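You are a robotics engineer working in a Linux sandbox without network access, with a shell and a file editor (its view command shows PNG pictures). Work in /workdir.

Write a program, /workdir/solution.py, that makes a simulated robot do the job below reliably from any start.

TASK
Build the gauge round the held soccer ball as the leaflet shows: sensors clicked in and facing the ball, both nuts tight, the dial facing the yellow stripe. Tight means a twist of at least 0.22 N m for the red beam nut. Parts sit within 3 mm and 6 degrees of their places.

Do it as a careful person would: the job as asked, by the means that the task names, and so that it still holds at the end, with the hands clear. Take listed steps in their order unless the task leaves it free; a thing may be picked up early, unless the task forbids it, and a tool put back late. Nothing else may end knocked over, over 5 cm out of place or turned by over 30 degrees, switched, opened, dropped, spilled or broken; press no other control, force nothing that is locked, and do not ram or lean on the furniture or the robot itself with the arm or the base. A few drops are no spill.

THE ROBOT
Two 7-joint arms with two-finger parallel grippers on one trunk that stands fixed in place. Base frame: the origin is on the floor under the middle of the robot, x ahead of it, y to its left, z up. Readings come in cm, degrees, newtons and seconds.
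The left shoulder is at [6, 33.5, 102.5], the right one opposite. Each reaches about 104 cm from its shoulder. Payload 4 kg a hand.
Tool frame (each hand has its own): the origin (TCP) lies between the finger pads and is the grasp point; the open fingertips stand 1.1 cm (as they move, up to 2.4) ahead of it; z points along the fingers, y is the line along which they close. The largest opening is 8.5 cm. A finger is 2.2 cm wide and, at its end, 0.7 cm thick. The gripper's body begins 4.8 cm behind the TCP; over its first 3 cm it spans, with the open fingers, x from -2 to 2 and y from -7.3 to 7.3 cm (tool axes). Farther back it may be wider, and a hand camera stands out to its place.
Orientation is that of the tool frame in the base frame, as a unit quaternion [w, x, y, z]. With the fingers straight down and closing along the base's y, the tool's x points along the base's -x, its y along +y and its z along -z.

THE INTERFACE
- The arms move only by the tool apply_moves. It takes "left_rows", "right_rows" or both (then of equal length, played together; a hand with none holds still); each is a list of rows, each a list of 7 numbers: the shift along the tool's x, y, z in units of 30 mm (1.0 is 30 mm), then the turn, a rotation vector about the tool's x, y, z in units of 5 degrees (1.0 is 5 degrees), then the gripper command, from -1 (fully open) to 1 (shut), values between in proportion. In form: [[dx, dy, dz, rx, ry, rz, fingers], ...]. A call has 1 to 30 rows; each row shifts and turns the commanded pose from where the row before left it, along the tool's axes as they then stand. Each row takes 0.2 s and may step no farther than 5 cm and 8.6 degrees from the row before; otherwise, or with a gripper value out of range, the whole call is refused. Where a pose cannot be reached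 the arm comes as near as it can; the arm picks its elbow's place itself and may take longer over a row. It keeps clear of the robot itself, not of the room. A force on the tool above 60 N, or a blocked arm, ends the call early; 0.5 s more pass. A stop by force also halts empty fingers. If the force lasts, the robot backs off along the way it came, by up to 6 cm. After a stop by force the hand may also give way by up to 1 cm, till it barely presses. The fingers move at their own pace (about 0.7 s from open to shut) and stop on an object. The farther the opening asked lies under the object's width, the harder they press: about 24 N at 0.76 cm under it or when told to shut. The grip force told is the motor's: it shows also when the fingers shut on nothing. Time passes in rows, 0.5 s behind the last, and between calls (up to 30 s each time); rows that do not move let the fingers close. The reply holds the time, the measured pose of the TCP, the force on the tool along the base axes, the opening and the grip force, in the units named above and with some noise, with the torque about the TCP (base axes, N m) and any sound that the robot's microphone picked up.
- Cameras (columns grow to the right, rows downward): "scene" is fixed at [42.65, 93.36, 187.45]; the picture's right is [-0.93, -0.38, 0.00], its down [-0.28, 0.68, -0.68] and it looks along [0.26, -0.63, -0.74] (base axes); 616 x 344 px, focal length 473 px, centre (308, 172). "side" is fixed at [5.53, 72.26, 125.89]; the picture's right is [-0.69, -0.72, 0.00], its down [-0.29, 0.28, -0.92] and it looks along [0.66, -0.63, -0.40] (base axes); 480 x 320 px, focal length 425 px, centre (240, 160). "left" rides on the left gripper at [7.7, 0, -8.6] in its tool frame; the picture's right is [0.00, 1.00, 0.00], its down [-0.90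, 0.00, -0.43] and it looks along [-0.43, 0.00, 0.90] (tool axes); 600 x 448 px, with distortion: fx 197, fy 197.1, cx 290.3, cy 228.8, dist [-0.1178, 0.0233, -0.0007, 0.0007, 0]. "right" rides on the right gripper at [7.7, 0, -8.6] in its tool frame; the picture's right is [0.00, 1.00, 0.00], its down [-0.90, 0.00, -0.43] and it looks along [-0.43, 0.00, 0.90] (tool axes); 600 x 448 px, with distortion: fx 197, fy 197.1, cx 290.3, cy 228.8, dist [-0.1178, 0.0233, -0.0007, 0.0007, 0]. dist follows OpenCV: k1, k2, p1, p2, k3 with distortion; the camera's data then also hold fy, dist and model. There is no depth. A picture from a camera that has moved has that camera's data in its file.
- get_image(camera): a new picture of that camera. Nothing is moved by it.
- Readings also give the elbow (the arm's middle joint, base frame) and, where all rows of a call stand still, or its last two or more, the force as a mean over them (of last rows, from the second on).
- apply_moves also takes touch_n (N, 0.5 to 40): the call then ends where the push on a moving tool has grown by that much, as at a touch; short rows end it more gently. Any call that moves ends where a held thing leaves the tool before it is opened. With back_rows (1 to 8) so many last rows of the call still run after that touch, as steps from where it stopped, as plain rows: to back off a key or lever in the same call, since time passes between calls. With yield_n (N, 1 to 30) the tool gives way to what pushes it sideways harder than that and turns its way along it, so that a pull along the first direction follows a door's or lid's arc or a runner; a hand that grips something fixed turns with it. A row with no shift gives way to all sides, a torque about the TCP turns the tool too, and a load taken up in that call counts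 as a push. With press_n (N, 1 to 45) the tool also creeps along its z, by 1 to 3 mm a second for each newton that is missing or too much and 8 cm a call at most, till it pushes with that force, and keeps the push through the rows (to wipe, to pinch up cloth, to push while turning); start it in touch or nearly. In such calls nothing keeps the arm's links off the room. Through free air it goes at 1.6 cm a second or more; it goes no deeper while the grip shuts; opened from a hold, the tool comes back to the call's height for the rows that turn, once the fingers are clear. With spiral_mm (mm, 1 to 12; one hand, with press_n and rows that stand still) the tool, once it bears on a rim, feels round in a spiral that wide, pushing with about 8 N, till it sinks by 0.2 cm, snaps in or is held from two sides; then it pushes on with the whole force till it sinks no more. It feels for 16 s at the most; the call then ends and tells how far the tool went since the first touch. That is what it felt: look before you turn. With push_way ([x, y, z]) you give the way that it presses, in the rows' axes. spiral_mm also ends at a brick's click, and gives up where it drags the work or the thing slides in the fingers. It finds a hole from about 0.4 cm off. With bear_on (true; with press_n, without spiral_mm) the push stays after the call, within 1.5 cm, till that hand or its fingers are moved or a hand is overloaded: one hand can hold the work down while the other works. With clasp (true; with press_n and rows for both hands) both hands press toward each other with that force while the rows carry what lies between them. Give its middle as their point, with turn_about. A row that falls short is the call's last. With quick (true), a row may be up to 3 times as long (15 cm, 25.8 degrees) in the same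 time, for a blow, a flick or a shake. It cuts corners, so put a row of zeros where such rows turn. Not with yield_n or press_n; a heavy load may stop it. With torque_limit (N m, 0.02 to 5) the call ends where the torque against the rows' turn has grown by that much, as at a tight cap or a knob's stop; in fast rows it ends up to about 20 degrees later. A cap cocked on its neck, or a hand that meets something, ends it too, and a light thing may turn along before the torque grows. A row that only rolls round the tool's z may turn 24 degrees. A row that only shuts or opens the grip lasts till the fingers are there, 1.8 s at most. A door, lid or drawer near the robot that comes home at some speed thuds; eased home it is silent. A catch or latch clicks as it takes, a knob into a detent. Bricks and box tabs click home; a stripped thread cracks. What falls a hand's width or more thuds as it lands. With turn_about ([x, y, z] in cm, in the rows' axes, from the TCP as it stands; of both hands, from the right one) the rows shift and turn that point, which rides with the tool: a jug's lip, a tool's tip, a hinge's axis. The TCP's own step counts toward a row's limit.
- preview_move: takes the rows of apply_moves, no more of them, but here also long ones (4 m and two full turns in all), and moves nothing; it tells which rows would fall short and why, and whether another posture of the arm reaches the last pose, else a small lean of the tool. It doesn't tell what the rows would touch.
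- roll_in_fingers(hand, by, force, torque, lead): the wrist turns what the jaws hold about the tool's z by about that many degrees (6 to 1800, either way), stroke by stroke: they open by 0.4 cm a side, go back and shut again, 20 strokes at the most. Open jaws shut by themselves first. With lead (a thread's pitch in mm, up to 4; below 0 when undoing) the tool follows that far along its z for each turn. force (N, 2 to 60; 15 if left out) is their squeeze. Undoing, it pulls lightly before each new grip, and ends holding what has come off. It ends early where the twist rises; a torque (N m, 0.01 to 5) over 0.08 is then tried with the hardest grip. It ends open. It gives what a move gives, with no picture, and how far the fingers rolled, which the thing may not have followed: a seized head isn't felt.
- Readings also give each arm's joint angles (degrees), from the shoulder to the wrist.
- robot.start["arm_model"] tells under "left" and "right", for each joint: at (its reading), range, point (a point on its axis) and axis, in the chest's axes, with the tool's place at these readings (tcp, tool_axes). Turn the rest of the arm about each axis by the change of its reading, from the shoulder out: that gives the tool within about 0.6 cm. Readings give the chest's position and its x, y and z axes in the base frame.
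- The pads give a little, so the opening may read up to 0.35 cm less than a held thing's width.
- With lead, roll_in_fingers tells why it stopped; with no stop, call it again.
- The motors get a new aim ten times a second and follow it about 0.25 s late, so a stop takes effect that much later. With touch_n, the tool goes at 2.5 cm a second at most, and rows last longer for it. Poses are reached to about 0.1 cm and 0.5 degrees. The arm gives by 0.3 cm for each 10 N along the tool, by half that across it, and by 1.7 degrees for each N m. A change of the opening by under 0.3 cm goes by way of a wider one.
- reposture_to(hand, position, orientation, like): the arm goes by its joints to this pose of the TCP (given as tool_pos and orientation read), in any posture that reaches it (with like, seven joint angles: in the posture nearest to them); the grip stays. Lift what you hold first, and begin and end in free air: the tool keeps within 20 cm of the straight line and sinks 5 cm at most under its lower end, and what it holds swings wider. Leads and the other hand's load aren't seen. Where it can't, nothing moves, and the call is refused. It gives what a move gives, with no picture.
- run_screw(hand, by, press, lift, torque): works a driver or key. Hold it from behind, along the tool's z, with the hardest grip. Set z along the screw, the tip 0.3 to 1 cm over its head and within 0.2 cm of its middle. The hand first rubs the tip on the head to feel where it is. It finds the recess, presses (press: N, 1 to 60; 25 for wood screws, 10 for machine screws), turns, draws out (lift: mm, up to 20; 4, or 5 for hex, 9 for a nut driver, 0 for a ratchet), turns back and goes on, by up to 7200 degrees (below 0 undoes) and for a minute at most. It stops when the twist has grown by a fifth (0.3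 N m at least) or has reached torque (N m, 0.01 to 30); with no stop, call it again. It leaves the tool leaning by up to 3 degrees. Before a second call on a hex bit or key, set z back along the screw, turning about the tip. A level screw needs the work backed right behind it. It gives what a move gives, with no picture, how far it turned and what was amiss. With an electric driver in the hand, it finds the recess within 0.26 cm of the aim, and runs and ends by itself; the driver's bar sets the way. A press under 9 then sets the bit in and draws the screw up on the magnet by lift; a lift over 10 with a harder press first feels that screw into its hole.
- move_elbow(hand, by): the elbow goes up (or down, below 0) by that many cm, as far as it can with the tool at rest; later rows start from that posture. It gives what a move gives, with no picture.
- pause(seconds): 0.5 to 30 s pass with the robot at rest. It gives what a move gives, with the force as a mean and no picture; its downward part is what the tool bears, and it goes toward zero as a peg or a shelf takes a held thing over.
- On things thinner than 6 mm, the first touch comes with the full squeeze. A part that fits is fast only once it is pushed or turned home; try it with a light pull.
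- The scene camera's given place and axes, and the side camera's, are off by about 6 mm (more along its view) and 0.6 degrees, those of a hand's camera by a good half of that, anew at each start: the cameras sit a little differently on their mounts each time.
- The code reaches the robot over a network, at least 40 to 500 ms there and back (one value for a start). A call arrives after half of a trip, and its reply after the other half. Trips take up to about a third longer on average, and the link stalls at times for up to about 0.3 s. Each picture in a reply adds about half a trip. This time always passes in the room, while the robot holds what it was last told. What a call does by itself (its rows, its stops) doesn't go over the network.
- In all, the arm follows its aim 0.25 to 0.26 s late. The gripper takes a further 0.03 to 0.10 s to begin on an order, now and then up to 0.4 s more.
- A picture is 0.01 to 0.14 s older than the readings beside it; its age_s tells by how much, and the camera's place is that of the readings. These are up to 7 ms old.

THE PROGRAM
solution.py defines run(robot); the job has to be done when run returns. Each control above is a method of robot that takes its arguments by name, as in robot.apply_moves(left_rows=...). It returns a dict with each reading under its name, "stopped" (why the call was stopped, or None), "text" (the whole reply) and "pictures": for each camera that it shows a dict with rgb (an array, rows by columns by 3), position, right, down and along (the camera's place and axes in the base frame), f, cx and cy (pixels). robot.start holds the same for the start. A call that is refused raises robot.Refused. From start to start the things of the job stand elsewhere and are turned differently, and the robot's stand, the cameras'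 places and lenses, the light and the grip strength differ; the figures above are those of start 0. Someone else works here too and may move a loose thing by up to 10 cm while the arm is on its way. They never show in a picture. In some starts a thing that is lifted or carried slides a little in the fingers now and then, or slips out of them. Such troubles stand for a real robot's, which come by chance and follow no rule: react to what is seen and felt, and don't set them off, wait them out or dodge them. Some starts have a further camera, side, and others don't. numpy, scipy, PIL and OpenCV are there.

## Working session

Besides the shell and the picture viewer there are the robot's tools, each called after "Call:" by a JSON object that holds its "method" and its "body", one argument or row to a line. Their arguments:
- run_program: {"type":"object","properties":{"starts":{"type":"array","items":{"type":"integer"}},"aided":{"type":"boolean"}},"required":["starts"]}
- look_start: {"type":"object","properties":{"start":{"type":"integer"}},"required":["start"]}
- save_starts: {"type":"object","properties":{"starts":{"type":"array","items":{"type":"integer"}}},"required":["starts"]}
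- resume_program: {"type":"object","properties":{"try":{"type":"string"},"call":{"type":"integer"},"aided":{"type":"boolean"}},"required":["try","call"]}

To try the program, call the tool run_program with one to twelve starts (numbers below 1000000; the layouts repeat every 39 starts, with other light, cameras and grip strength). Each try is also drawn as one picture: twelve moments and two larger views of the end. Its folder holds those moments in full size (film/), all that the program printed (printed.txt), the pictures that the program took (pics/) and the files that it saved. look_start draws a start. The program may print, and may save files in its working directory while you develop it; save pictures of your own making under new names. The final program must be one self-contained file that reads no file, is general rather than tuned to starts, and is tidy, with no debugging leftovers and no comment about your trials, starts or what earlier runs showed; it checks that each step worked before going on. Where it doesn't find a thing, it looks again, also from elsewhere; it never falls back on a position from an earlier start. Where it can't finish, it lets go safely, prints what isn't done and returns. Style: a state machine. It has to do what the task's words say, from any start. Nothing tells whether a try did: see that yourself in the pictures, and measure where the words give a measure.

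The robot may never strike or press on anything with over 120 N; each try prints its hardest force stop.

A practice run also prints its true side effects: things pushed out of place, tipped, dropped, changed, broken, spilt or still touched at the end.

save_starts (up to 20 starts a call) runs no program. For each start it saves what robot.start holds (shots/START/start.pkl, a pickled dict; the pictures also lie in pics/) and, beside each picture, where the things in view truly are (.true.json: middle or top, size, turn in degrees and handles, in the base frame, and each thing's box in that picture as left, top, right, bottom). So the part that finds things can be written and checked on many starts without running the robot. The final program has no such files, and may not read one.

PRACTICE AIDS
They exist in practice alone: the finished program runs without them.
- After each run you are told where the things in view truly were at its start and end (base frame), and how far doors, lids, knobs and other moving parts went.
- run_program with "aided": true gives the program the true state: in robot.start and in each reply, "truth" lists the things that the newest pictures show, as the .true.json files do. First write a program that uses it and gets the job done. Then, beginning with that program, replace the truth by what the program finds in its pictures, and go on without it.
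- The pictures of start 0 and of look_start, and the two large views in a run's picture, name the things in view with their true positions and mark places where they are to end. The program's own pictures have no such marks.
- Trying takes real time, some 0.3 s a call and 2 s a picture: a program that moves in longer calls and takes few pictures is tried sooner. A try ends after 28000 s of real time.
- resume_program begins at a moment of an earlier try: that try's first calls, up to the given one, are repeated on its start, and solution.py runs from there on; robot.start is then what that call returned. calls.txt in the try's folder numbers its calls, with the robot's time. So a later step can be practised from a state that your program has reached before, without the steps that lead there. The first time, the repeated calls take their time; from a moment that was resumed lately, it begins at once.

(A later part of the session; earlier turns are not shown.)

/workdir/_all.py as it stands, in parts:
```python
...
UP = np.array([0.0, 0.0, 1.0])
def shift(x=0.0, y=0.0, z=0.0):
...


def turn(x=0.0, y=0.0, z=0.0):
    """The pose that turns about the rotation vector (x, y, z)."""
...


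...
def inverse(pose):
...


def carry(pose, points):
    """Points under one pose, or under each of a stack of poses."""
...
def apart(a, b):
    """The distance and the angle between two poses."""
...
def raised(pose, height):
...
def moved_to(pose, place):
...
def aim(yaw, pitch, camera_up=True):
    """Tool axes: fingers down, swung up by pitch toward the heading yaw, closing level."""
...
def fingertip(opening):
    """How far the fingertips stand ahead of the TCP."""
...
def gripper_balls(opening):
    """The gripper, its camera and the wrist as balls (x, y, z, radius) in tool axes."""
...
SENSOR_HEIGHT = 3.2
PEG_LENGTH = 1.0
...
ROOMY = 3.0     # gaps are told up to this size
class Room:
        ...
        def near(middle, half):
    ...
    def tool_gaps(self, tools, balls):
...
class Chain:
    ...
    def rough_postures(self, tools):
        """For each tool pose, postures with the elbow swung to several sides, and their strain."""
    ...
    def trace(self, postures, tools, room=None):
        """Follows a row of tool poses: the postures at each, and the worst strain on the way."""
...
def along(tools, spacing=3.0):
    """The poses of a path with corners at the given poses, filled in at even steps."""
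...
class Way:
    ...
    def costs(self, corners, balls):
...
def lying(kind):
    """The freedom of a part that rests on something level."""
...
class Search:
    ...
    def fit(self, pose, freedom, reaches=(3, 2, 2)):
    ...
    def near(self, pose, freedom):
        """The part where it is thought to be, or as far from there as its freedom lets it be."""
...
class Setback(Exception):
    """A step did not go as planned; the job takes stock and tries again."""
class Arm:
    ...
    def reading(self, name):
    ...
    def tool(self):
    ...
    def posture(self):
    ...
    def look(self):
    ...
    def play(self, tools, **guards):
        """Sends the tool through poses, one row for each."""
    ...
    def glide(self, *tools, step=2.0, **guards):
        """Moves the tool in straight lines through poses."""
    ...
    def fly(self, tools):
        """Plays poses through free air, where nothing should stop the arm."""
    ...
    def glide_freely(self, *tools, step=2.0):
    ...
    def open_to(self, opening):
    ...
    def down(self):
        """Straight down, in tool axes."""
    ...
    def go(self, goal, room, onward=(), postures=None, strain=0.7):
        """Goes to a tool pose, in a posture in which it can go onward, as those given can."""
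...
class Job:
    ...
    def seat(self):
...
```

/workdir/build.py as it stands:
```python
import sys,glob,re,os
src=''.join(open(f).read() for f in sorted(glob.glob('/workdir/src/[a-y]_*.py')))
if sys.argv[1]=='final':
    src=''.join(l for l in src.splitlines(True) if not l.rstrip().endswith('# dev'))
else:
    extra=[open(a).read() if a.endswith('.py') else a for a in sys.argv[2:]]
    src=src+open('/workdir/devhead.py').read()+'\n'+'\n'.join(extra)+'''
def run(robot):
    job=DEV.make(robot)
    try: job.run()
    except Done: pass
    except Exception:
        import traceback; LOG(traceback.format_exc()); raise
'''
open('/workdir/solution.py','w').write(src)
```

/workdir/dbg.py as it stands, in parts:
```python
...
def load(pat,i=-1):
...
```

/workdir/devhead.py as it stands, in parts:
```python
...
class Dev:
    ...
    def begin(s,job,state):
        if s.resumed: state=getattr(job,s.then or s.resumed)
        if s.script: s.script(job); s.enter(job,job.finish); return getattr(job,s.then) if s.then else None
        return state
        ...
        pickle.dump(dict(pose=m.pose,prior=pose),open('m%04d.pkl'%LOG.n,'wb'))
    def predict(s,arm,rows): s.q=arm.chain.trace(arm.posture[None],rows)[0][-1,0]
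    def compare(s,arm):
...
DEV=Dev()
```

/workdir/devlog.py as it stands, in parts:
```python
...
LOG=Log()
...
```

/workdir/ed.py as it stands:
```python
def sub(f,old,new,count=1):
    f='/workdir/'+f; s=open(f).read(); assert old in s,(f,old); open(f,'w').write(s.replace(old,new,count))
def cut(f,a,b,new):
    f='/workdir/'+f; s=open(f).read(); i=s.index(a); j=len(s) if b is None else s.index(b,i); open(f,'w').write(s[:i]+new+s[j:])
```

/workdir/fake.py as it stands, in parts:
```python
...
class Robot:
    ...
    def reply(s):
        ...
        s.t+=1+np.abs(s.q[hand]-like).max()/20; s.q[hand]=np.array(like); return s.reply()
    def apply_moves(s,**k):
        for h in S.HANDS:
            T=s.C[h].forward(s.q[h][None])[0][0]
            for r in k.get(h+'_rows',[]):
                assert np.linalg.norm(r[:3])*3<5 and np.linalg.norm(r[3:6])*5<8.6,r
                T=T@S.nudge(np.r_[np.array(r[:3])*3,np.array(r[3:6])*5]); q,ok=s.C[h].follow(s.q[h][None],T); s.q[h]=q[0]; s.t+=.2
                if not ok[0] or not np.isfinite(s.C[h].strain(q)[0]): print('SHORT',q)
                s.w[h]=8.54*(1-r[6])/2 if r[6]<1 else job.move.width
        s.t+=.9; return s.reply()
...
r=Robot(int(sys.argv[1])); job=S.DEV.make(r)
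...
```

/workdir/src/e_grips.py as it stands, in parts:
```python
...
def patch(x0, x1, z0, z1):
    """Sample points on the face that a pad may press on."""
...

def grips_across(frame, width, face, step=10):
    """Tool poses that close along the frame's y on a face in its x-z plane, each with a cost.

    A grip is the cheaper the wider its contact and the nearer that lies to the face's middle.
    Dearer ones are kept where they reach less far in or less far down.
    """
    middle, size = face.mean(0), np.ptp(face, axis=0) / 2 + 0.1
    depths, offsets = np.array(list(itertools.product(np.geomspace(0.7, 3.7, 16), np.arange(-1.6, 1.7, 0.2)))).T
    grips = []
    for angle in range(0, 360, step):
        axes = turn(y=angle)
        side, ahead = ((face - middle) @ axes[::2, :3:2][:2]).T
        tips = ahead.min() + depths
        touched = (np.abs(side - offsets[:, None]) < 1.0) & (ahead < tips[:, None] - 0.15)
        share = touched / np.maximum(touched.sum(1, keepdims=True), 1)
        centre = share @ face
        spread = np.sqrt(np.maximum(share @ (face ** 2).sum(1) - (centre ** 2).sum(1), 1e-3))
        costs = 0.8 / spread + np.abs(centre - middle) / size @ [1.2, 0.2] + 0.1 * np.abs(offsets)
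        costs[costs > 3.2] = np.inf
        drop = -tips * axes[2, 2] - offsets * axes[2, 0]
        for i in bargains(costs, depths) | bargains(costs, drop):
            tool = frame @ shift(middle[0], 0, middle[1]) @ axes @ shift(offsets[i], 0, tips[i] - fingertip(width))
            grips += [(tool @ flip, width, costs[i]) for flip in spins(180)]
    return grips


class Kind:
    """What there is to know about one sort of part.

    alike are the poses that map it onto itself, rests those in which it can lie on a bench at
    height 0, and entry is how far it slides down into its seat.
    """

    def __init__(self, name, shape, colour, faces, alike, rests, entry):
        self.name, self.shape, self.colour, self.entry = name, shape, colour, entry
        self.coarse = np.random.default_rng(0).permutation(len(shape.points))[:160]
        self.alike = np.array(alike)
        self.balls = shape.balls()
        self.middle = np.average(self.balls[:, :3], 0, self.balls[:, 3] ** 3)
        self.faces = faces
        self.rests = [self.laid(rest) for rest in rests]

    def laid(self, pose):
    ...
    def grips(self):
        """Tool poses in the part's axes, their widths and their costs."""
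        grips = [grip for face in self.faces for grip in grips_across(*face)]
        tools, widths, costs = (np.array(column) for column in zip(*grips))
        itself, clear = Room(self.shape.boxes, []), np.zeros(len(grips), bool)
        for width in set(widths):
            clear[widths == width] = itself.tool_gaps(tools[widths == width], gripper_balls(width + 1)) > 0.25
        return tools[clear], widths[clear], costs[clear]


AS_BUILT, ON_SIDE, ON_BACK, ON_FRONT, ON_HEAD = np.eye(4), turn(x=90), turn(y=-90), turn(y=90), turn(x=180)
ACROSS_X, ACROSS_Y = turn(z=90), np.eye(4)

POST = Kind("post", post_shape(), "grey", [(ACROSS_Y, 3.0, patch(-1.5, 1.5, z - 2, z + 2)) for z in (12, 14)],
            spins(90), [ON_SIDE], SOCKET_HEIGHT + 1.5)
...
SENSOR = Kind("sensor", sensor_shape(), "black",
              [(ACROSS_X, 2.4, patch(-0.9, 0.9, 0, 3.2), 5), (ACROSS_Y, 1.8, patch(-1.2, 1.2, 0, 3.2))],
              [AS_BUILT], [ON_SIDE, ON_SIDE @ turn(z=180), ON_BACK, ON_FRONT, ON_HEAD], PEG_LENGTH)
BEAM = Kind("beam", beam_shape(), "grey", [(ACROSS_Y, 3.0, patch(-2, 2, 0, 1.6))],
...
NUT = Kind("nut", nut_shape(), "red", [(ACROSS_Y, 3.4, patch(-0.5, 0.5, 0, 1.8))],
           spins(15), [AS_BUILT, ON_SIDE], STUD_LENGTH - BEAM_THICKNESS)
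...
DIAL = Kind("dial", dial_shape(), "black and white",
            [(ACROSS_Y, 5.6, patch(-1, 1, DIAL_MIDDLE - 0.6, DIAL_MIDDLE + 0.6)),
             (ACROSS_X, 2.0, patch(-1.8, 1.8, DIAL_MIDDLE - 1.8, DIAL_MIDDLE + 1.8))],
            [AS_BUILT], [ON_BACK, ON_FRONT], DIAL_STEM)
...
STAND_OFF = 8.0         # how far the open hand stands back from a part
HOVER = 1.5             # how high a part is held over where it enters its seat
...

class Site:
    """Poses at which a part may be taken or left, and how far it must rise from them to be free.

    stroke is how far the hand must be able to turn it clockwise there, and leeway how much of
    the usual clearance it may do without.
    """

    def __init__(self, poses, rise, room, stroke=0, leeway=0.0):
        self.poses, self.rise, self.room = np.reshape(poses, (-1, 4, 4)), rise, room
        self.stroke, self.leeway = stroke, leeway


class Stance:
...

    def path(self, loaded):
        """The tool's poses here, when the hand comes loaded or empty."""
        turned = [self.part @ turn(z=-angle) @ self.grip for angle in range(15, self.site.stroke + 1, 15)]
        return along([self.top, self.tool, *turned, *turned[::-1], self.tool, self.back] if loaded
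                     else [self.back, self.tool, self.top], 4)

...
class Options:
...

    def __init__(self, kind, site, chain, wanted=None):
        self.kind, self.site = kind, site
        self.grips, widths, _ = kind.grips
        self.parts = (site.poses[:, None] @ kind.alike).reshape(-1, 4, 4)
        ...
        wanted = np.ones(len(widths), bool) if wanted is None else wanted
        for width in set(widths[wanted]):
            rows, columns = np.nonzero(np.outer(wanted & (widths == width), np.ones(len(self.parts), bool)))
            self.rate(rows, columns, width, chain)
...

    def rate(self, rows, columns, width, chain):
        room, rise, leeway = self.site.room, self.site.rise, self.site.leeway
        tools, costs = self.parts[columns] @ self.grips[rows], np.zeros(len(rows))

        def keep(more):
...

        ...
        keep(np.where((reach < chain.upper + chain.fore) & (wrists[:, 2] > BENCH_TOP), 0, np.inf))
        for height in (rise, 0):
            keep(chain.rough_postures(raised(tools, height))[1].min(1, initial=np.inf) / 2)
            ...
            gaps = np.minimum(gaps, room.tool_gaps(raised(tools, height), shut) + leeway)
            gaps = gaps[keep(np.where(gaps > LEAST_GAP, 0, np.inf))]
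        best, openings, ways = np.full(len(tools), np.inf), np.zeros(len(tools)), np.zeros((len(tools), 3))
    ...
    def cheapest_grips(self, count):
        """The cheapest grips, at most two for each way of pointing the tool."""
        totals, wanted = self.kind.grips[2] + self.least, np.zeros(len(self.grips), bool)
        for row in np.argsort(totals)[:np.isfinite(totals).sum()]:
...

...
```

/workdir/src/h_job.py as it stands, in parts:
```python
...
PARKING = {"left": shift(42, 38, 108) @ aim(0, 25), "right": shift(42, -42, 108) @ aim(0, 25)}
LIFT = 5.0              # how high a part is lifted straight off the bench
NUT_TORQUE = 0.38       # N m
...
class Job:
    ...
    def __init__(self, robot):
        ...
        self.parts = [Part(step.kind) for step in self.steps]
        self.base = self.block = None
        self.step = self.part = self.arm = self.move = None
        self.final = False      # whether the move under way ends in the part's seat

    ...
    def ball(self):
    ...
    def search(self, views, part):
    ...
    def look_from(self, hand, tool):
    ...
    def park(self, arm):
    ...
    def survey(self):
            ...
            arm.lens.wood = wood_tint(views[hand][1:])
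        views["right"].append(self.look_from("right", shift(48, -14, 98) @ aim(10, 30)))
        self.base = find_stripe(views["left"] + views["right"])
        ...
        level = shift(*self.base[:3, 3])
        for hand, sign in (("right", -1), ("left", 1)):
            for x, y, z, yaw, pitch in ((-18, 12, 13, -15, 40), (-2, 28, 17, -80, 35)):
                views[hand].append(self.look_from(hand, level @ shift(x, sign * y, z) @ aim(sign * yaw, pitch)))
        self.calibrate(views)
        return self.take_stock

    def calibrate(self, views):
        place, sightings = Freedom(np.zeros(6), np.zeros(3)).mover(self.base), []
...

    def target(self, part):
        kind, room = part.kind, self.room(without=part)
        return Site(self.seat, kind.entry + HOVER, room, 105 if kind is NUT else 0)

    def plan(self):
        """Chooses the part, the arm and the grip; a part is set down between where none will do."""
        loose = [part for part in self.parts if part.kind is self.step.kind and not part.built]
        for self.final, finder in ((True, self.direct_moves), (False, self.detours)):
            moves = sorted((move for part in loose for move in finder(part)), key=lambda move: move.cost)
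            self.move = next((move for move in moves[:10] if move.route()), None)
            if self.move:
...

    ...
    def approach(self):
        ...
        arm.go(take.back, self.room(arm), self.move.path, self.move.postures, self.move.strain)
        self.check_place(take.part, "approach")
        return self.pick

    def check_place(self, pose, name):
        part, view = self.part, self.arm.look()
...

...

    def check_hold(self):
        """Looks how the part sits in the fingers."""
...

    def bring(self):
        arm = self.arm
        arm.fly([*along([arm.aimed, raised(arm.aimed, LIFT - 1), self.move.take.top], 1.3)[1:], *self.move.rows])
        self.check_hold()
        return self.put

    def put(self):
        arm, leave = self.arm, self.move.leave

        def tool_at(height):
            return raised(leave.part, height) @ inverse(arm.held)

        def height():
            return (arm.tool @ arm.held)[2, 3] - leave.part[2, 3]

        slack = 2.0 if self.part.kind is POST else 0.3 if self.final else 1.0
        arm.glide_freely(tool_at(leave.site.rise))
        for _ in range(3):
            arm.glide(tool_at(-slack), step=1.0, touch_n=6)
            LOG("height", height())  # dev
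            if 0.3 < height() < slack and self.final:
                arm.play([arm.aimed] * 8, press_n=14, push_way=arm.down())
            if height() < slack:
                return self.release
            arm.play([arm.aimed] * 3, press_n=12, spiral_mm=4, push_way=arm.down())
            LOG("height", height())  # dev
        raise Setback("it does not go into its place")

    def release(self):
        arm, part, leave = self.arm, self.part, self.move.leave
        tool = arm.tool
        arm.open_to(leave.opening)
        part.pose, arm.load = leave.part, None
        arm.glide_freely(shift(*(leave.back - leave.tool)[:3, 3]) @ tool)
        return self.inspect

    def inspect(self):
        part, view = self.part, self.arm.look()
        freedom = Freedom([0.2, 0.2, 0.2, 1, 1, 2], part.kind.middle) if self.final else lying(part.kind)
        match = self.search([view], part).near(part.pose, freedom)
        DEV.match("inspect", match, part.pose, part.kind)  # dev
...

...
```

View /workdir/o.png

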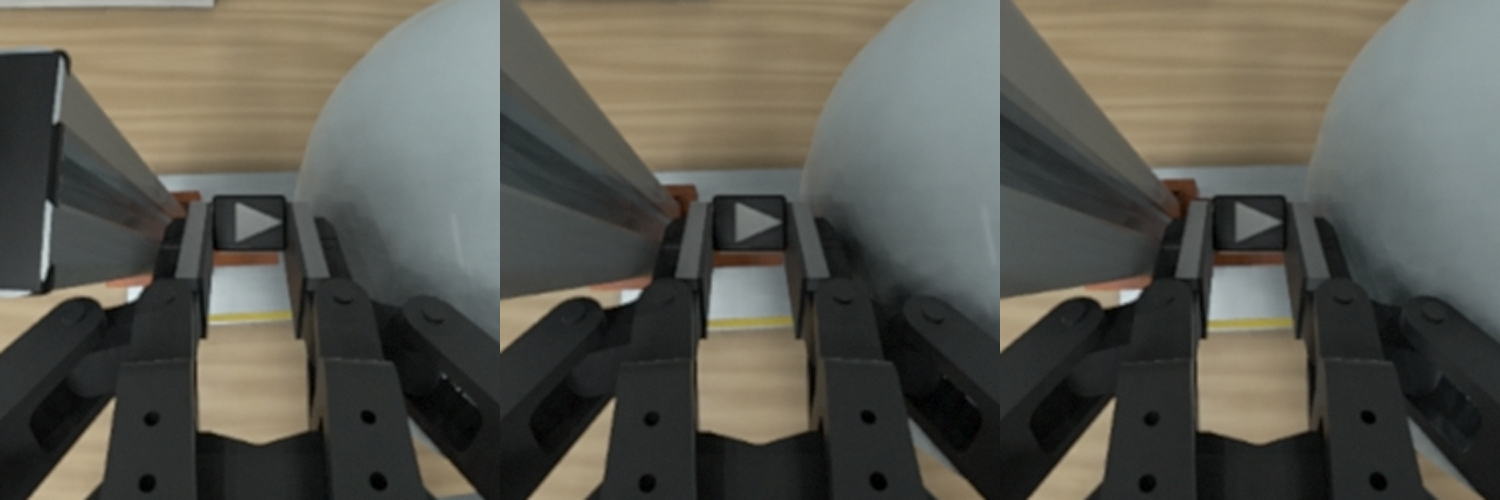

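```bash
cd /workdir; cat > x3.py <<'E'
DEV.load=('015_start0',183)
def script(job):
    LOG.n=201
    L=job.arms['left']; L.load.pose=job.base@job.steps[5].seat; L.load.built=True; job.steps[5].part=L.load; L.load=None
    arm,leave=job.arm,job.move.leave; arm.aimed=arm.tool
    def H(): arm.look(); LOG('H',[ (t['centre'],t['yaw'],t['tilt'],t['foot_top_z']) for t in DEV.truth if 'distance' in t['name']])
    arm.open_to(2.8); H()
    arm.glide(arm.aimed@shift(z=-5),step=.7); arm.load=None; H()
    arm.open_to(0)
    P=lambda h: shift(*job.seat[:3,3])@shift(0,-0.2,3.2+h)@aim(0,45)@shift(1.1,0,-fingertip(0))
    arm.glide(P(2)); H()
    for f in (3,6,10,15,22):
        arm.glide(P(-.8),step=.2,touch_n=f); LOG('tip h',(arm.tool[2,3]-P(0)[2,3])); 
        arm.glide(P(1),step=.5); H()
DEV.script=script
E
python3 build.py dev x3.py
```

```text
(no output)
```

Call:
{"method": "resume_program", "body": {
  "try": "015_start0",
  "call": 201,
  "aided": true
}}

```text
start 0: the program ran to its end; ended at 545 s after 22 calls; force stops 0; side effects: none; picture: runs/016_start0/film.png
truly, at the start (base frame, cm): profile post middle [73.0, 17.1, 75.5], turned -82.0 degrees; square spacer middle [83.0, -36.9, 77.0], turned -119.0 degrees; sensor carrier middle [68.0, -40.7, 75.3], turned -87.0 degrees; profile post middle [69.0, 26.9, 75.5], turned -89.0 degrees; square spacer middle [81.5, -43.5, 77.0], turned -100.0 degrees; sensor carrier middle [70.0, -55.1, 75.3], turned -115.0 degrees; gauge beam middle [72.7, 34.2, 74.8], turned 4.0 degrees; gauge bush middle [58.8, -3.8, 75.2], turned -112.0 degrees; dial gauge middle [57.2, -49.9, 80.4], turned -94.0 degrees; distance sensor middle [58.1, -37.8, 79.3], turned -94.0 degrees; red beam nut middle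 [54.3, 12.2, 74.9], turned -88.0 degrees; distance sensor middle [57.7, -43.3, 79.3], turned -94.0 degrees; red beam nut middle [55.6, -29.2, 74.9], turned -75.0 degrees; soccer ball middle [71.8, -9.8, 90.1], turned 150.0 degrees
truly, at the end (base frame, cm): profile post middle [71.8, -27.3, 90.5], turned -90.0 degrees; square spacer middle [71.8, 7.7, 83.2], turned 180.0 degrees; sensor carrier middle [71.8, 5.9, 87.5], turned -90.0 degrees; profile post middle [71.8, 7.7, 90.5], turned -90.0 degrees; gauge beam middle [72.7, 34.2, 74.8], turned 4.0 degrees; gauge bush middle [58.8, -3.8, 75.2], turned -112.0 degrees; dial gauge middle [57.2, -49.9, 80.4], turned -94.0 degrees; red beam nut middle [54.3, 12.2, 74.9], turned -88.0 degrees; red beam nut middle [55.6, -29.2, 74.9], turned -75.0 degrees; soccer ball middle [71.8, -9.8, 90.1], turned 154.0 degrees; leaflet middle [105.0, 25.5, 87.3], turned -92.0 degrees
```

```bash
cd /workdir; python3 lg.py 016_start0 0 999
```

```text
RESUMED /workdir/runs/015_start0/st_183-494.6-1-put.pkl 511.10
 #202 t512.8 r apply1 p[70.24 3.57 93.49] F[-1.12 -0.06 2.12] T[-0.07 0.02 -0.09] w2.67/0.1
H [([71.8 3.4 90.0] -92.0 1 [87.8 92.1]) ([57.7 -43.3 79.3] -94.0 0 [77.2 81.4])]
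 #204 t515.8 r apply8 p[67.08 3.67 97.11] F[-0.3 -0.2 0.4] T[0.01 -0.02 0.03] w2.82/0.2
H [([71.8 3.3 89.9] -92.0 2 [87.8 92.1]) ([57.7 -43.3 79.3] -94.0 0 [77.2 81.4])]
 #206 t517.8 r apply1 p[67.08 3.66 97.1 ] F[-0.24 0.24 -0.02] T[-0.01 0.0 0.01] w0.01/18.7
 #207 t519.0 r apply2 p[71.02 3.07 96.55] F[-0.2 0.2 -0.2] T[0.0 -0.01 -0.04] w0.01/18.8
H [([71.8 3.3 89.9] -92.0 2 [87.8 92.1]) ([57.7 -43.3 79.3] -94.0 0 [77.2 81.4])]
 #209 t523.2 r apply14 {touch_n: 3} p[71.01 3.17 94.42] F[-0.5 0.3 -0.3] T[0.02 0.01 -0.04] w0.01/18.6 row 14: TOUCH heard: snap
tip h -0.08
 #210 t524.6 r apply3 p[70.94 3.33 95.58] F[-0.3 0.2 0.3] T[-0.02 -0.01 0.01] w0.01/18.6
H [([71.8 3.3 89.8] -92.0 2 [87.7 92.0]) ([57.7 -43.3 79.3] -94.0 0 [77.2 81.4])]
 #212 t528.1 r apply10 {touch_n: 6} p[71. 3.14 94.41] F[-0.5 0.1 1.2] T[-0.01 0.04 -0.01] w0.01/18.0 row 10: TOUCH
tip h -0.09
 #213 t529.5 r apply3 p[70.94 3.22 95.49] F[0.4 -0.5 -0.7] T[0.01 -0.02 -0.02] w0.01/18.7
H [([71.8 3.3 89.8] -92.0 2 [87.7 92.0]) ([57.7 -43.3 79.3] -94.0 0 [77.2 81.4])]
 #215 t533.0 r apply10 {touch_n: 10} p[70.93 3.27 94.37] F[-1.3 -1.4 8.0] T[0.03 0.0 0.04] w0.01/18.1
tip h -0.13
 #216 t534.6 r apply4 p[70.81 3.29 95.47] F[-0.4 0.0 -0.2] T[-0.01 -0.03 -0.01] w0.01/18.6
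H [([71.8 3.3 89.8] -92.0 2 [87.7 92.0]) ([57.7 -43.3 79.3] -94.0 0 [77.2 81.4])]
 #218 t538.0 r apply10 {touch_n: 15} p[70.88 3.22 94.36] F[-1.4 -1.4 8.4] T[0.0 -0.03 0.03] w0.01/18.9
tip h -0.14
 #219 t539.6 r apply4 p[70.85 3.23 95.35] F[-0.5 -0.1 0.0] T[0.02 0.01 -0.02] w0.01/19.1
H [([71.8 3.3 89.8] -92.0 2 [87.7 92.0]) ([57.7 -43.3 79.3] -94.0 0 [77.2 81.4])]
 #221 t543.0 r apply10 {touch_n: 22} p[70.86 3.24 94.35] F[-0.5 -1.1 8.4] T[-0.02 -0.08 0.05] w0.01/19.4
tip h -0.15
 #222 t544.7 r apply4 p[70.86 3.19 95.49] F[-0.1 0.2 0.8] T[-0.01 0.02 0.0] w0.01/19.1
H [([71.8 3.3 89.8] -92.0 2 [87.7 92.0]) ([57.7 -43.3 79.3] -94.0 0 [77.2 81.4])]
```

```bash
cd /workdir; cat > e1.py <<'E'
from ed import *
# ---- sites with a lead, grips for seating
cut('src/e_grips.py','class Site:','    def path(self, loaded):','''def straight_up(height):
    return np.array([[0, 0, height]], float)


class Site:
    """Poses at which a part may be taken or left. lead are the shifts by which it gets free of them.

    stroke is how far the hand must be able to turn it clockwise there. At a cramped site only the
    part's narrow grips will do, and they go with less than the usual clearance.
    """

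    def __init__(self, poses, lead, room, stroke=0, cramped=False):
        self.poses, self.lead, self.room = np.reshape(poses, (-1, 4, 4)), lead, room
        self.stroke, self.cramped = stroke, cramped


class Stance:
    """How one arm holds a part at a site, and how its hand comes and goes.

    The open hand moves between tool and back, the loaded one between tool and top.
    """

    def __init__(self, site, part, grip, opening, way, cost):
        self.site, self.part, self.grip, self.opening, self.cost = site, part, grip, opening, cost
        self.tool = part @ grip
        self.back = shift(*way * STAND_OFF) @ self.tool
        self.lead = [shift(*offset) @ self.tool for offset in site.lead]
        self.top = self.lead[-1]
        self.postures = None

''')
sub('src/e_grips.py','''along([self.top, self.tool, *turned, *turned[::-1], self.tool, self.back] if loaded
                     else [self.back, self.tool, self.top], 4)''','''along([*self.lead[::-1], self.tool, *turned, *turned[::-1], self.tool, self.back] if loaded
                     else [self.back, self.tool, *self.lead], 4)''')
cut('src/e_grips.py','    def __init__(self, kind, site, chain, wanted=None):','        for width in set(widths[wanted])','''    def __init__(self, kind, site, chain, wanted=True, grips=None):
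        self.kind, self.site = kind, site
        self.grips, widths, self.grip_costs = grips or kind.grips
        self.parts = (site.poses[:, None] @ kind.alike).reshape(-1, 4, 4)
        self.costs = np.full((len(self.grips), len(self.parts)), np.inf)
        self.openings, self.ways = np.zeros(self.costs.shape), np.zeros(self.costs.shape + (3,))
        wanted = wanted & (np.arange(len(widths)) < (len(kind.narrow) if site.cramped else np.inf))
''')
sub('src/e_grips.py','room, rise, leeway = self.site.room, self.site.rise, self.site.leeway','room, lead, leeway = self.site.room, self.site.lead, 0.4 * self.site.cramped')
cut('src/e_grips.py','        for height in (rise, 0):','            gaps = gaps[keep(','''        for offset in (lead[-1], np.zeros(3)):
            keep(chain.rough_postures(shift(*offset) @ tools)[1].min(1, initial=np.inf) / 2)
        shut, gaps = gripper_balls(width), np.full(len(tools), ROOMY)
        for moved in along([np.eye(4)] + [shift(*offset) for offset in lead], 2.5):
            gaps = np.minimum(gaps, room.tool_gaps(moved @ tools, shut) + leeway)
''')
sub('src/e_grips.py','self.kind.grips[2] + self.least','self.grip_costs + self.least')
sub('src/e_grips.py','''height 0, and entry is how far it slides down into its seat.
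    """

    def __init__(self, name, shape, colour, faces, alike, rests, entry):
        self.name, self.shape, self.colour, self.entry = name, shape, colour, entry''','''height 0, and entry is how far it slides down into its seat. narrow are grips for a cramped seat.
    """

    def __init__(self, name, shape, colour, faces, alike, rests, entry, narrow=()):
        self.name, self.shape, self.colour, self.entry, self.narrow = name, shape, colour, entry, narrow''')
sub('src/e_grips.py','grips = [grip for face in self.faces for grip in grips_across(*face)]','grips = [*self.narrow] + [grip for face in self.faces for grip in grips_across(*face)]')
sub('src/e_grips.py','''POST = Kind(''','''# By an upper corner, which keeps the knuckles clear of the ball and the post.
CORNER_GRIPS = [(turn(z=side) @ shift(-0.9, 0, SENSOR_HEIGHT) @ aim(0, pitch, camera_up)
                 @ shift(offset if camera_up else -offset, 0, 1.3 - fingertip(2.4)), 2.4, 1.2 - offset)
                for side in (90, -90) for pitch, offset in ((40, 0), (35, -0.15), (30, -0.3), (25, -0.45))
                for camera_up in (True, False)]

POST = Kind(''')
sub('src/e_grips.py','''[(ACROSS_X, 2.4, patch(-0.9, 0.9, 0, 3.2), 5), (ACROSS_Y, 1.8, patch(-1.2, 1.2, 0, 3.2))],
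              [AS_BUILT], [ON_SIDE, ON_SIDE @ turn(z=180), ON_BACK, ON_FRONT, ON_HEAD], PEG_LENGTH)''','''[(ACROSS_X, 2.4, patch(-0.9, 0.9, 0, 3.2)), (ACROSS_Y, 1.8, patch(-1.2, 1.2, 0, 3.2))],
              [AS_BUILT], [ON_SIDE, ON_SIDE @ turn(z=180), ON_BACK, ON_FRONT, ON_HEAD], PEG_LENGTH, CORNER_GRIPS)''')
sub('src/e_grips.py','def grips_across(frame, width, face, step=10):','def grips_across(frame, width, face):')
sub('src/e_grips.py','range(0, 360, step):\n        axes','range(0, 360, 10):\n        axes')

# ---- job
sub('src/h_job.py','LIFT = 5.0              # how high a part is lifted straight off the bench','''LIFT = straight_up(5.0) # how a part is lifted off the bench
STROKE = 105            # how far a nut is turned with one grip''')
cut('src/h_job.py','    def target(self, part):','    def plan(self):','''    def target(self, part):
        """The part's seat. A sensor is let go with its peg half in, leaning away from the ball."""
        kind, room = part.kind, self.room(without=part)
        if kind is SENSOR:
            side = np.sign(self.step.seat[1, 3])
            pose = self.seat @ shift(z=0.55) @ turn(y=-2) @ turn(z=-2 * side)
            return Site(pose, np.array([[0, 0, 0.9], [-2.5, -0.3 * side, 3.5]]) @ self.base[:3, :3].T, room, cramped=True)
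        return Site(self.seat, straight_up(kind.entry + HOVER), room, STROKE if kind is NUT else 0)

''')
sub('src/h_job.py','''        views["right"].append(self.look_from("right", shift(48, -14, 98) @ aim(10, 30)))''','''        views["right"].append(self.look_from("right", shift(50, -14, 100) @ aim(5, 22)))''')
cut('src/h_job.py','        for hand, sign in (("right", -1), ("left", 1)):\n            for x, y','        return self.take_stock','''        for hand, sign in (("right", -1), ("left", 1)):
            for x, y, z, yaw, pitch in ((-16, 17, 14, -10, 22), (-5, 28, 16, -55, 20), (7, 35, 19, 0, 20), (-16, 36, 19, 0, 15)):
                views[hand].append(self.look_from(hand, level @ shift(x, sign * y, z) @ aim(sign * yaw, pitch)))
            self.park(self.arms[hand]) if hand == "right" else None
        self.calibrate(views)
        self.views = views["left"] + views["right"]
''')
cut('src/h_job.py','    def check_place(self, pose, name):','    def check_hold(self):','''    def check_place(self, pose):
        part, view = self.part, self.arm.look()
        match = self.search([view], part).near(pose, lying(part.kind))
        DEV.match("approach", match, pose, part.kind)  # dev
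        if not match.sure:
            raise Setback("it is not where it was")
        part.views.append(view)
        part.pose = self.search(part.views[-3:], part).fit(match.pose, lying(part.kind)).pose

    def pick(self):
        arm, part, take = self.arm, self.part, self.move.take
        tool = part.pose @ take.grip
        back = tool @ inverse(take.tool) @ take.back
        if arm.glide(back, tool, touch_n=6):
            raise Setback("the fingers met something on their way to it")
        match = self.search([*part.views[-2:], arm.look()], part).fit(part.pose, lying(part.kind))
        DEV.match("between", match, part.pose, part.kind)  # dev
        held = inverse(arm.tool) @ match.pose
        arm.open_to(0)
        if abs(arm.opening - self.move.width + 0.1) > 0.35:
            raise Setback("the fingers did not close on it")
        held[1, 3] -= carry(held, part.kind.middle)[1] - carry(inverse(take.grip), part.kind.middle)[1]
        arm.load, arm.held, part.pose, part.views = part, held, None, []
        return self.bring

''')
sub('src/h_job.py','self.check_place(take.part, "approach")','self.check_place(take.part)')
cut('src/h_job.py','    def bring(self):','    def inspect(self):','''    def bring(self):
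        arm = self.arm
        arm.fly([*along([arm.aimed, raised(arm.aimed, 4), self.move.take.top], 1.3)[1:], *self.move.rows])
        return self.put

    def holding_at(self, offset):
        """The tool's pose that holds the part at a shift from where it is to be left."""
        return shift(*offset) @ self.move.leave.part @ inverse(self.arm.held)

    def height(self):
        """How far the held part is over where it is to be left."""
        middle = self.part.kind.middle
        return (carry(self.arm.tool @ self.arm.held, middle) - carry(self.move.leave.part, middle))[2]

    def put(self):
        """Lowers the part into its place by touch; where it bears on a rim, feels round for the way in."""
        arm, kind, lead = self.arm, self.part.kind, self.move.leave.site.lead
        self.check_hold()
        if arm.glide(*map(self.holding_at, lead[::-1]), step=1.0, **({"touch_n": 5} if len(lead) > 1 else {})):
            raise Setback("the hand met something over the place")
        depth, most = {POST: (1.0, 0.8), SENSOR: (0.0, 0.25), NUT: (0.3, 1.3), DIAL: (1.2, 0.3)}.get(kind, (0.3, 0.3)) if self.final else (1.0, 1.0)
        arm.aimed = arm.tool
        path = [self.holding_at(lead[0])]
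        for _ in range(4):
            arm.glide(*path, self.holding_at(-depth * UP), step=0.3 if kind is SENSOR else 1.0, touch_n=5)
            LOG("height", self.height())  # dev
            if self.height() < most:
                return self.screw if self.final and kind is NUT else self.release
            arm.play([arm.aimed] * 3, press_n=6 if kind is SENSOR else 12, spiral_mm=5, push_way=arm.down())
            LOG("height", self.height())  # dev
            path = []
        raise Setback("it does not go into its place")

    def screw(self):
        """Runs a nut down its stud, stroke by stroke, and tightens it."""
        arm, leave, axis = self.arm, self.move.leave, shift(*self.seat[:3, 3])

        def turned(tool, angles):
            return [axis @ turn(z=-angle) @ inverse(axis) @ tool for angle in angles]

        def twist():
            lever = (arm.tool - axis)[:3, 3] / 100
            return (arm.reading("wrist_torque") + np.cross(lever, arm.reading("wrist_force")))[2]

        start = arm.tool
        arm.play(turned(arm.aimed, np.linspace(5, STROKE, 21)), press_n=5, push_way=arm.down())
        LOG("height", self.height(), "twist", twist()); DEV.nut(self)  # dev
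        start, angle = raised(leave.tool, 0.3), STROKE
        for count in range(36):
            arm.open_to(leave.opening)
            arm.play(turned(start, np.linspace(angle, 0, 15)))
            count % 3 == 0 and DEV.nut(self)  # dev
            arm.open_to(self.move.width - 0.45)
            stopped = arm.play(turned(start, np.linspace(7.5, STROKE, 14)), torque_limit=0.15)
            angle = apart(start, arm.tool)[1]
            LOG("stroke", count, angle, "twist", twist())  # dev
            if stopped:
                arm.open_to(leave.opening)
                arm.play(turned(start, np.linspace(angle, 0, 15)))
                DEV.nut(self)  # dev
                arm.open_to(0)
                for first in (0, 30, 60):
                    stopped = arm.play(turned(start, np.linspace(first + 1.5, first + 30, 20)), torque_limit=NUT_TORQUE)
                    angle = apart(start, arm.tool)[1]
                    LOG("tighten", angle, "twist", twist())  # dev
                    if stopped:
                        arm.play([arm.aimed] * 3)
                        arm.open_to(leave.opening)
                        arm.play(turned(start, np.linspace(angle, 0, 15)))
                        return self.release
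        raise Setback("it does not get tight")

    def release(self):
        arm, part, leave = self.arm, self.part, self.move.leave
        tool = arm.tool
        arm.open_to(leave.opening)
        part.pose, arm.load = self.seat if self.final and part.kind is SENSOR else leave.part, None
        arm.glide_freely(shift(*(leave.back - leave.tool)[:3, 3]) @ tool, step=1.0 if leave.site.cramped else 2.0)
        return self.snap if leave.site.cramped else self.inspect

    def snap(self):
        """Presses a sensor home with the edge of the shut fingertips."""
        arm, side = self.arm, np.sign(self.step.seat[1, 3])
        camera_up = arm.aimed[2, 0] > 0
        top = moved_to(self.base, carry(self.seat, np.array([0.1, 0, SENSOR_HEIGHT])))
        tool = top @ aim(6 * side, 45, camera_up) @ shift(1.1 if camera_up else -1.1, 0, -fingertip(0))
        arm.open_to(0)
        arm.go(raised(tool, 2), self.room(arm))
        for force in (6, 14):
            arm.glide(raised(tool, -0.8), step=0.3, touch_n=force)
            snapped, height = "snap" in arm.reply, (arm.tool - tool)[2, 3]
            LOG("snap", snapped, height)  # dev
            arm.glide_freely(raised(tool, 2))
            if snapped:
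                break
        arm.glide_freely(arm.aimed @ shift(z=-4))
        return self.inspect

''')
sub('src/h_job.py','''        self.base = self.block = None
''','''        self.base = self.block = None
        self.views = []         # those in which lost parts are looked for
''')
sub('devhead.py','''    def predict(''','''    def nut(s,job):
        job.arm.look()
        if s.truth: LOG('  nuts',[(t['centre'],t['yaw'],t['tilt']) for t in s.truth if 'nut' in t['name'] and t['centre'][2]>90])
    skip=()
    def predict(''')
sub('devhead.py','''        if s.resumed: state=''','''        job.steps=[t for t in job.steps if t.kind not in s.skip]
        if s.resumed: state=''')
sub('devhead.py',"    def predict(s,arm,rows): s.q=arm.chain.trace(arm.posture[None],rows)[0][-1,0]","    def predict(s,arm,rows): s.q=arm.chain.trace(arm.posture[None],rows)[0][-1,0]")
sub('fake.py',"""    def apply_moves(s,**k):
""","""    def apply_moves(s,**k):
        if 'torque_limit' in k:
            s.k=getattr(s,'k',0)+1
            if s.k%4 in (3,0): return dict(s.reply(),stopped='torque')
""")
sub('fake.py',"if r[6]<1 else job.move.width","if r[6]<1 else job.move.width*(S.LOG.tag[-4:]!='snap')")
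E
python3 e1.py; python3 build.py dev "DEV.skip=(SPACER,CARRIER)"; (timeout 300 python3 fake.py 3 > f1.txt &) ; timeout 300 python3 fake.py 0 > f2.txt; sleep 3; grep -h "^plan \|repos\|SETB\|robot time\|SHORT\|/plan" f1.txt f2.txt | cut -c1-150; tail -5 f2.txt
```

```text
== right post/plan n 24 cpu 4
plan True 0 left 4.51 0.09 p[73.3 19.  76.9] yaw-23 pitch0 camup 4.80 -> p[ 70.4 -27.3  89.2] yaw-0 pitch90 camup 4.80
== left post/plan n 35 cpu 13
plan True 0 left 3.48 0.28 p[69.8 24.9 76.9] yaw-27 pitch0 camup 4.80 -> p[70.4  7.7 87.2] yaw0 pitch90 camup 4.80
  #41 t71.4 l repos  p[ 40.  32. 112.] F[0, 0, 0] T[0, 0, 0] w4.8/0 J[1, 4, 0, 89, 0, 87, -1]  
== right sensor/plan n 49 cpu 20
plan True 0 right 6.63 0.19 p[ 58.6 -36.   82.2] yaw-174 pitch25 camup 4.20 -> p[ 70.1 -23.2  93.4] yaw6 pitch25 camup 2.80
  #53 t107.3 r repos  p[ 40. -32. 112.] F[0, 0, 0] T[0, 0, 0] w4.2/0 J[26, 24, 38, 72, -7, 113, -163]  
robot time 90.89256086442577 cpu 22.322207613
== right post/plan n 24 cpu 4
plan True 0 left 4.40 0.09 p[71.7 16.9 76.9] yaw-19 pitch0 camup 4.80 -> p[ 70.4 -27.3  89.2] yaw-0 pitch90 camup 4.80
== left post/plan n 35 cpu 13
plan True 0 left 3.64 0.29 p[65.7 26.8 76.9] yaw-26 pitch0 camup 4.80 -> p[70.4  7.7 87.2] yaw0 pitch90 camup 4.80
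  #41 t71.5 l repos  p[ 40.  32. 112.] F[0, 0, 0] T[0, 0, 0] w4.8/0 J[1, 4, 0, 89, 0, 87, -2]  
== right sensor/plan n 49 cpu 20
SETBACK no way to take it to its place
== left post/inspect n 49 cpu 19
== left post/next_step n 49 cpu 20
== right sensor/plan n 49 cpu 20
SETBACK no way to take it to its place
== right sensor/recover n 49 cpu 22
```

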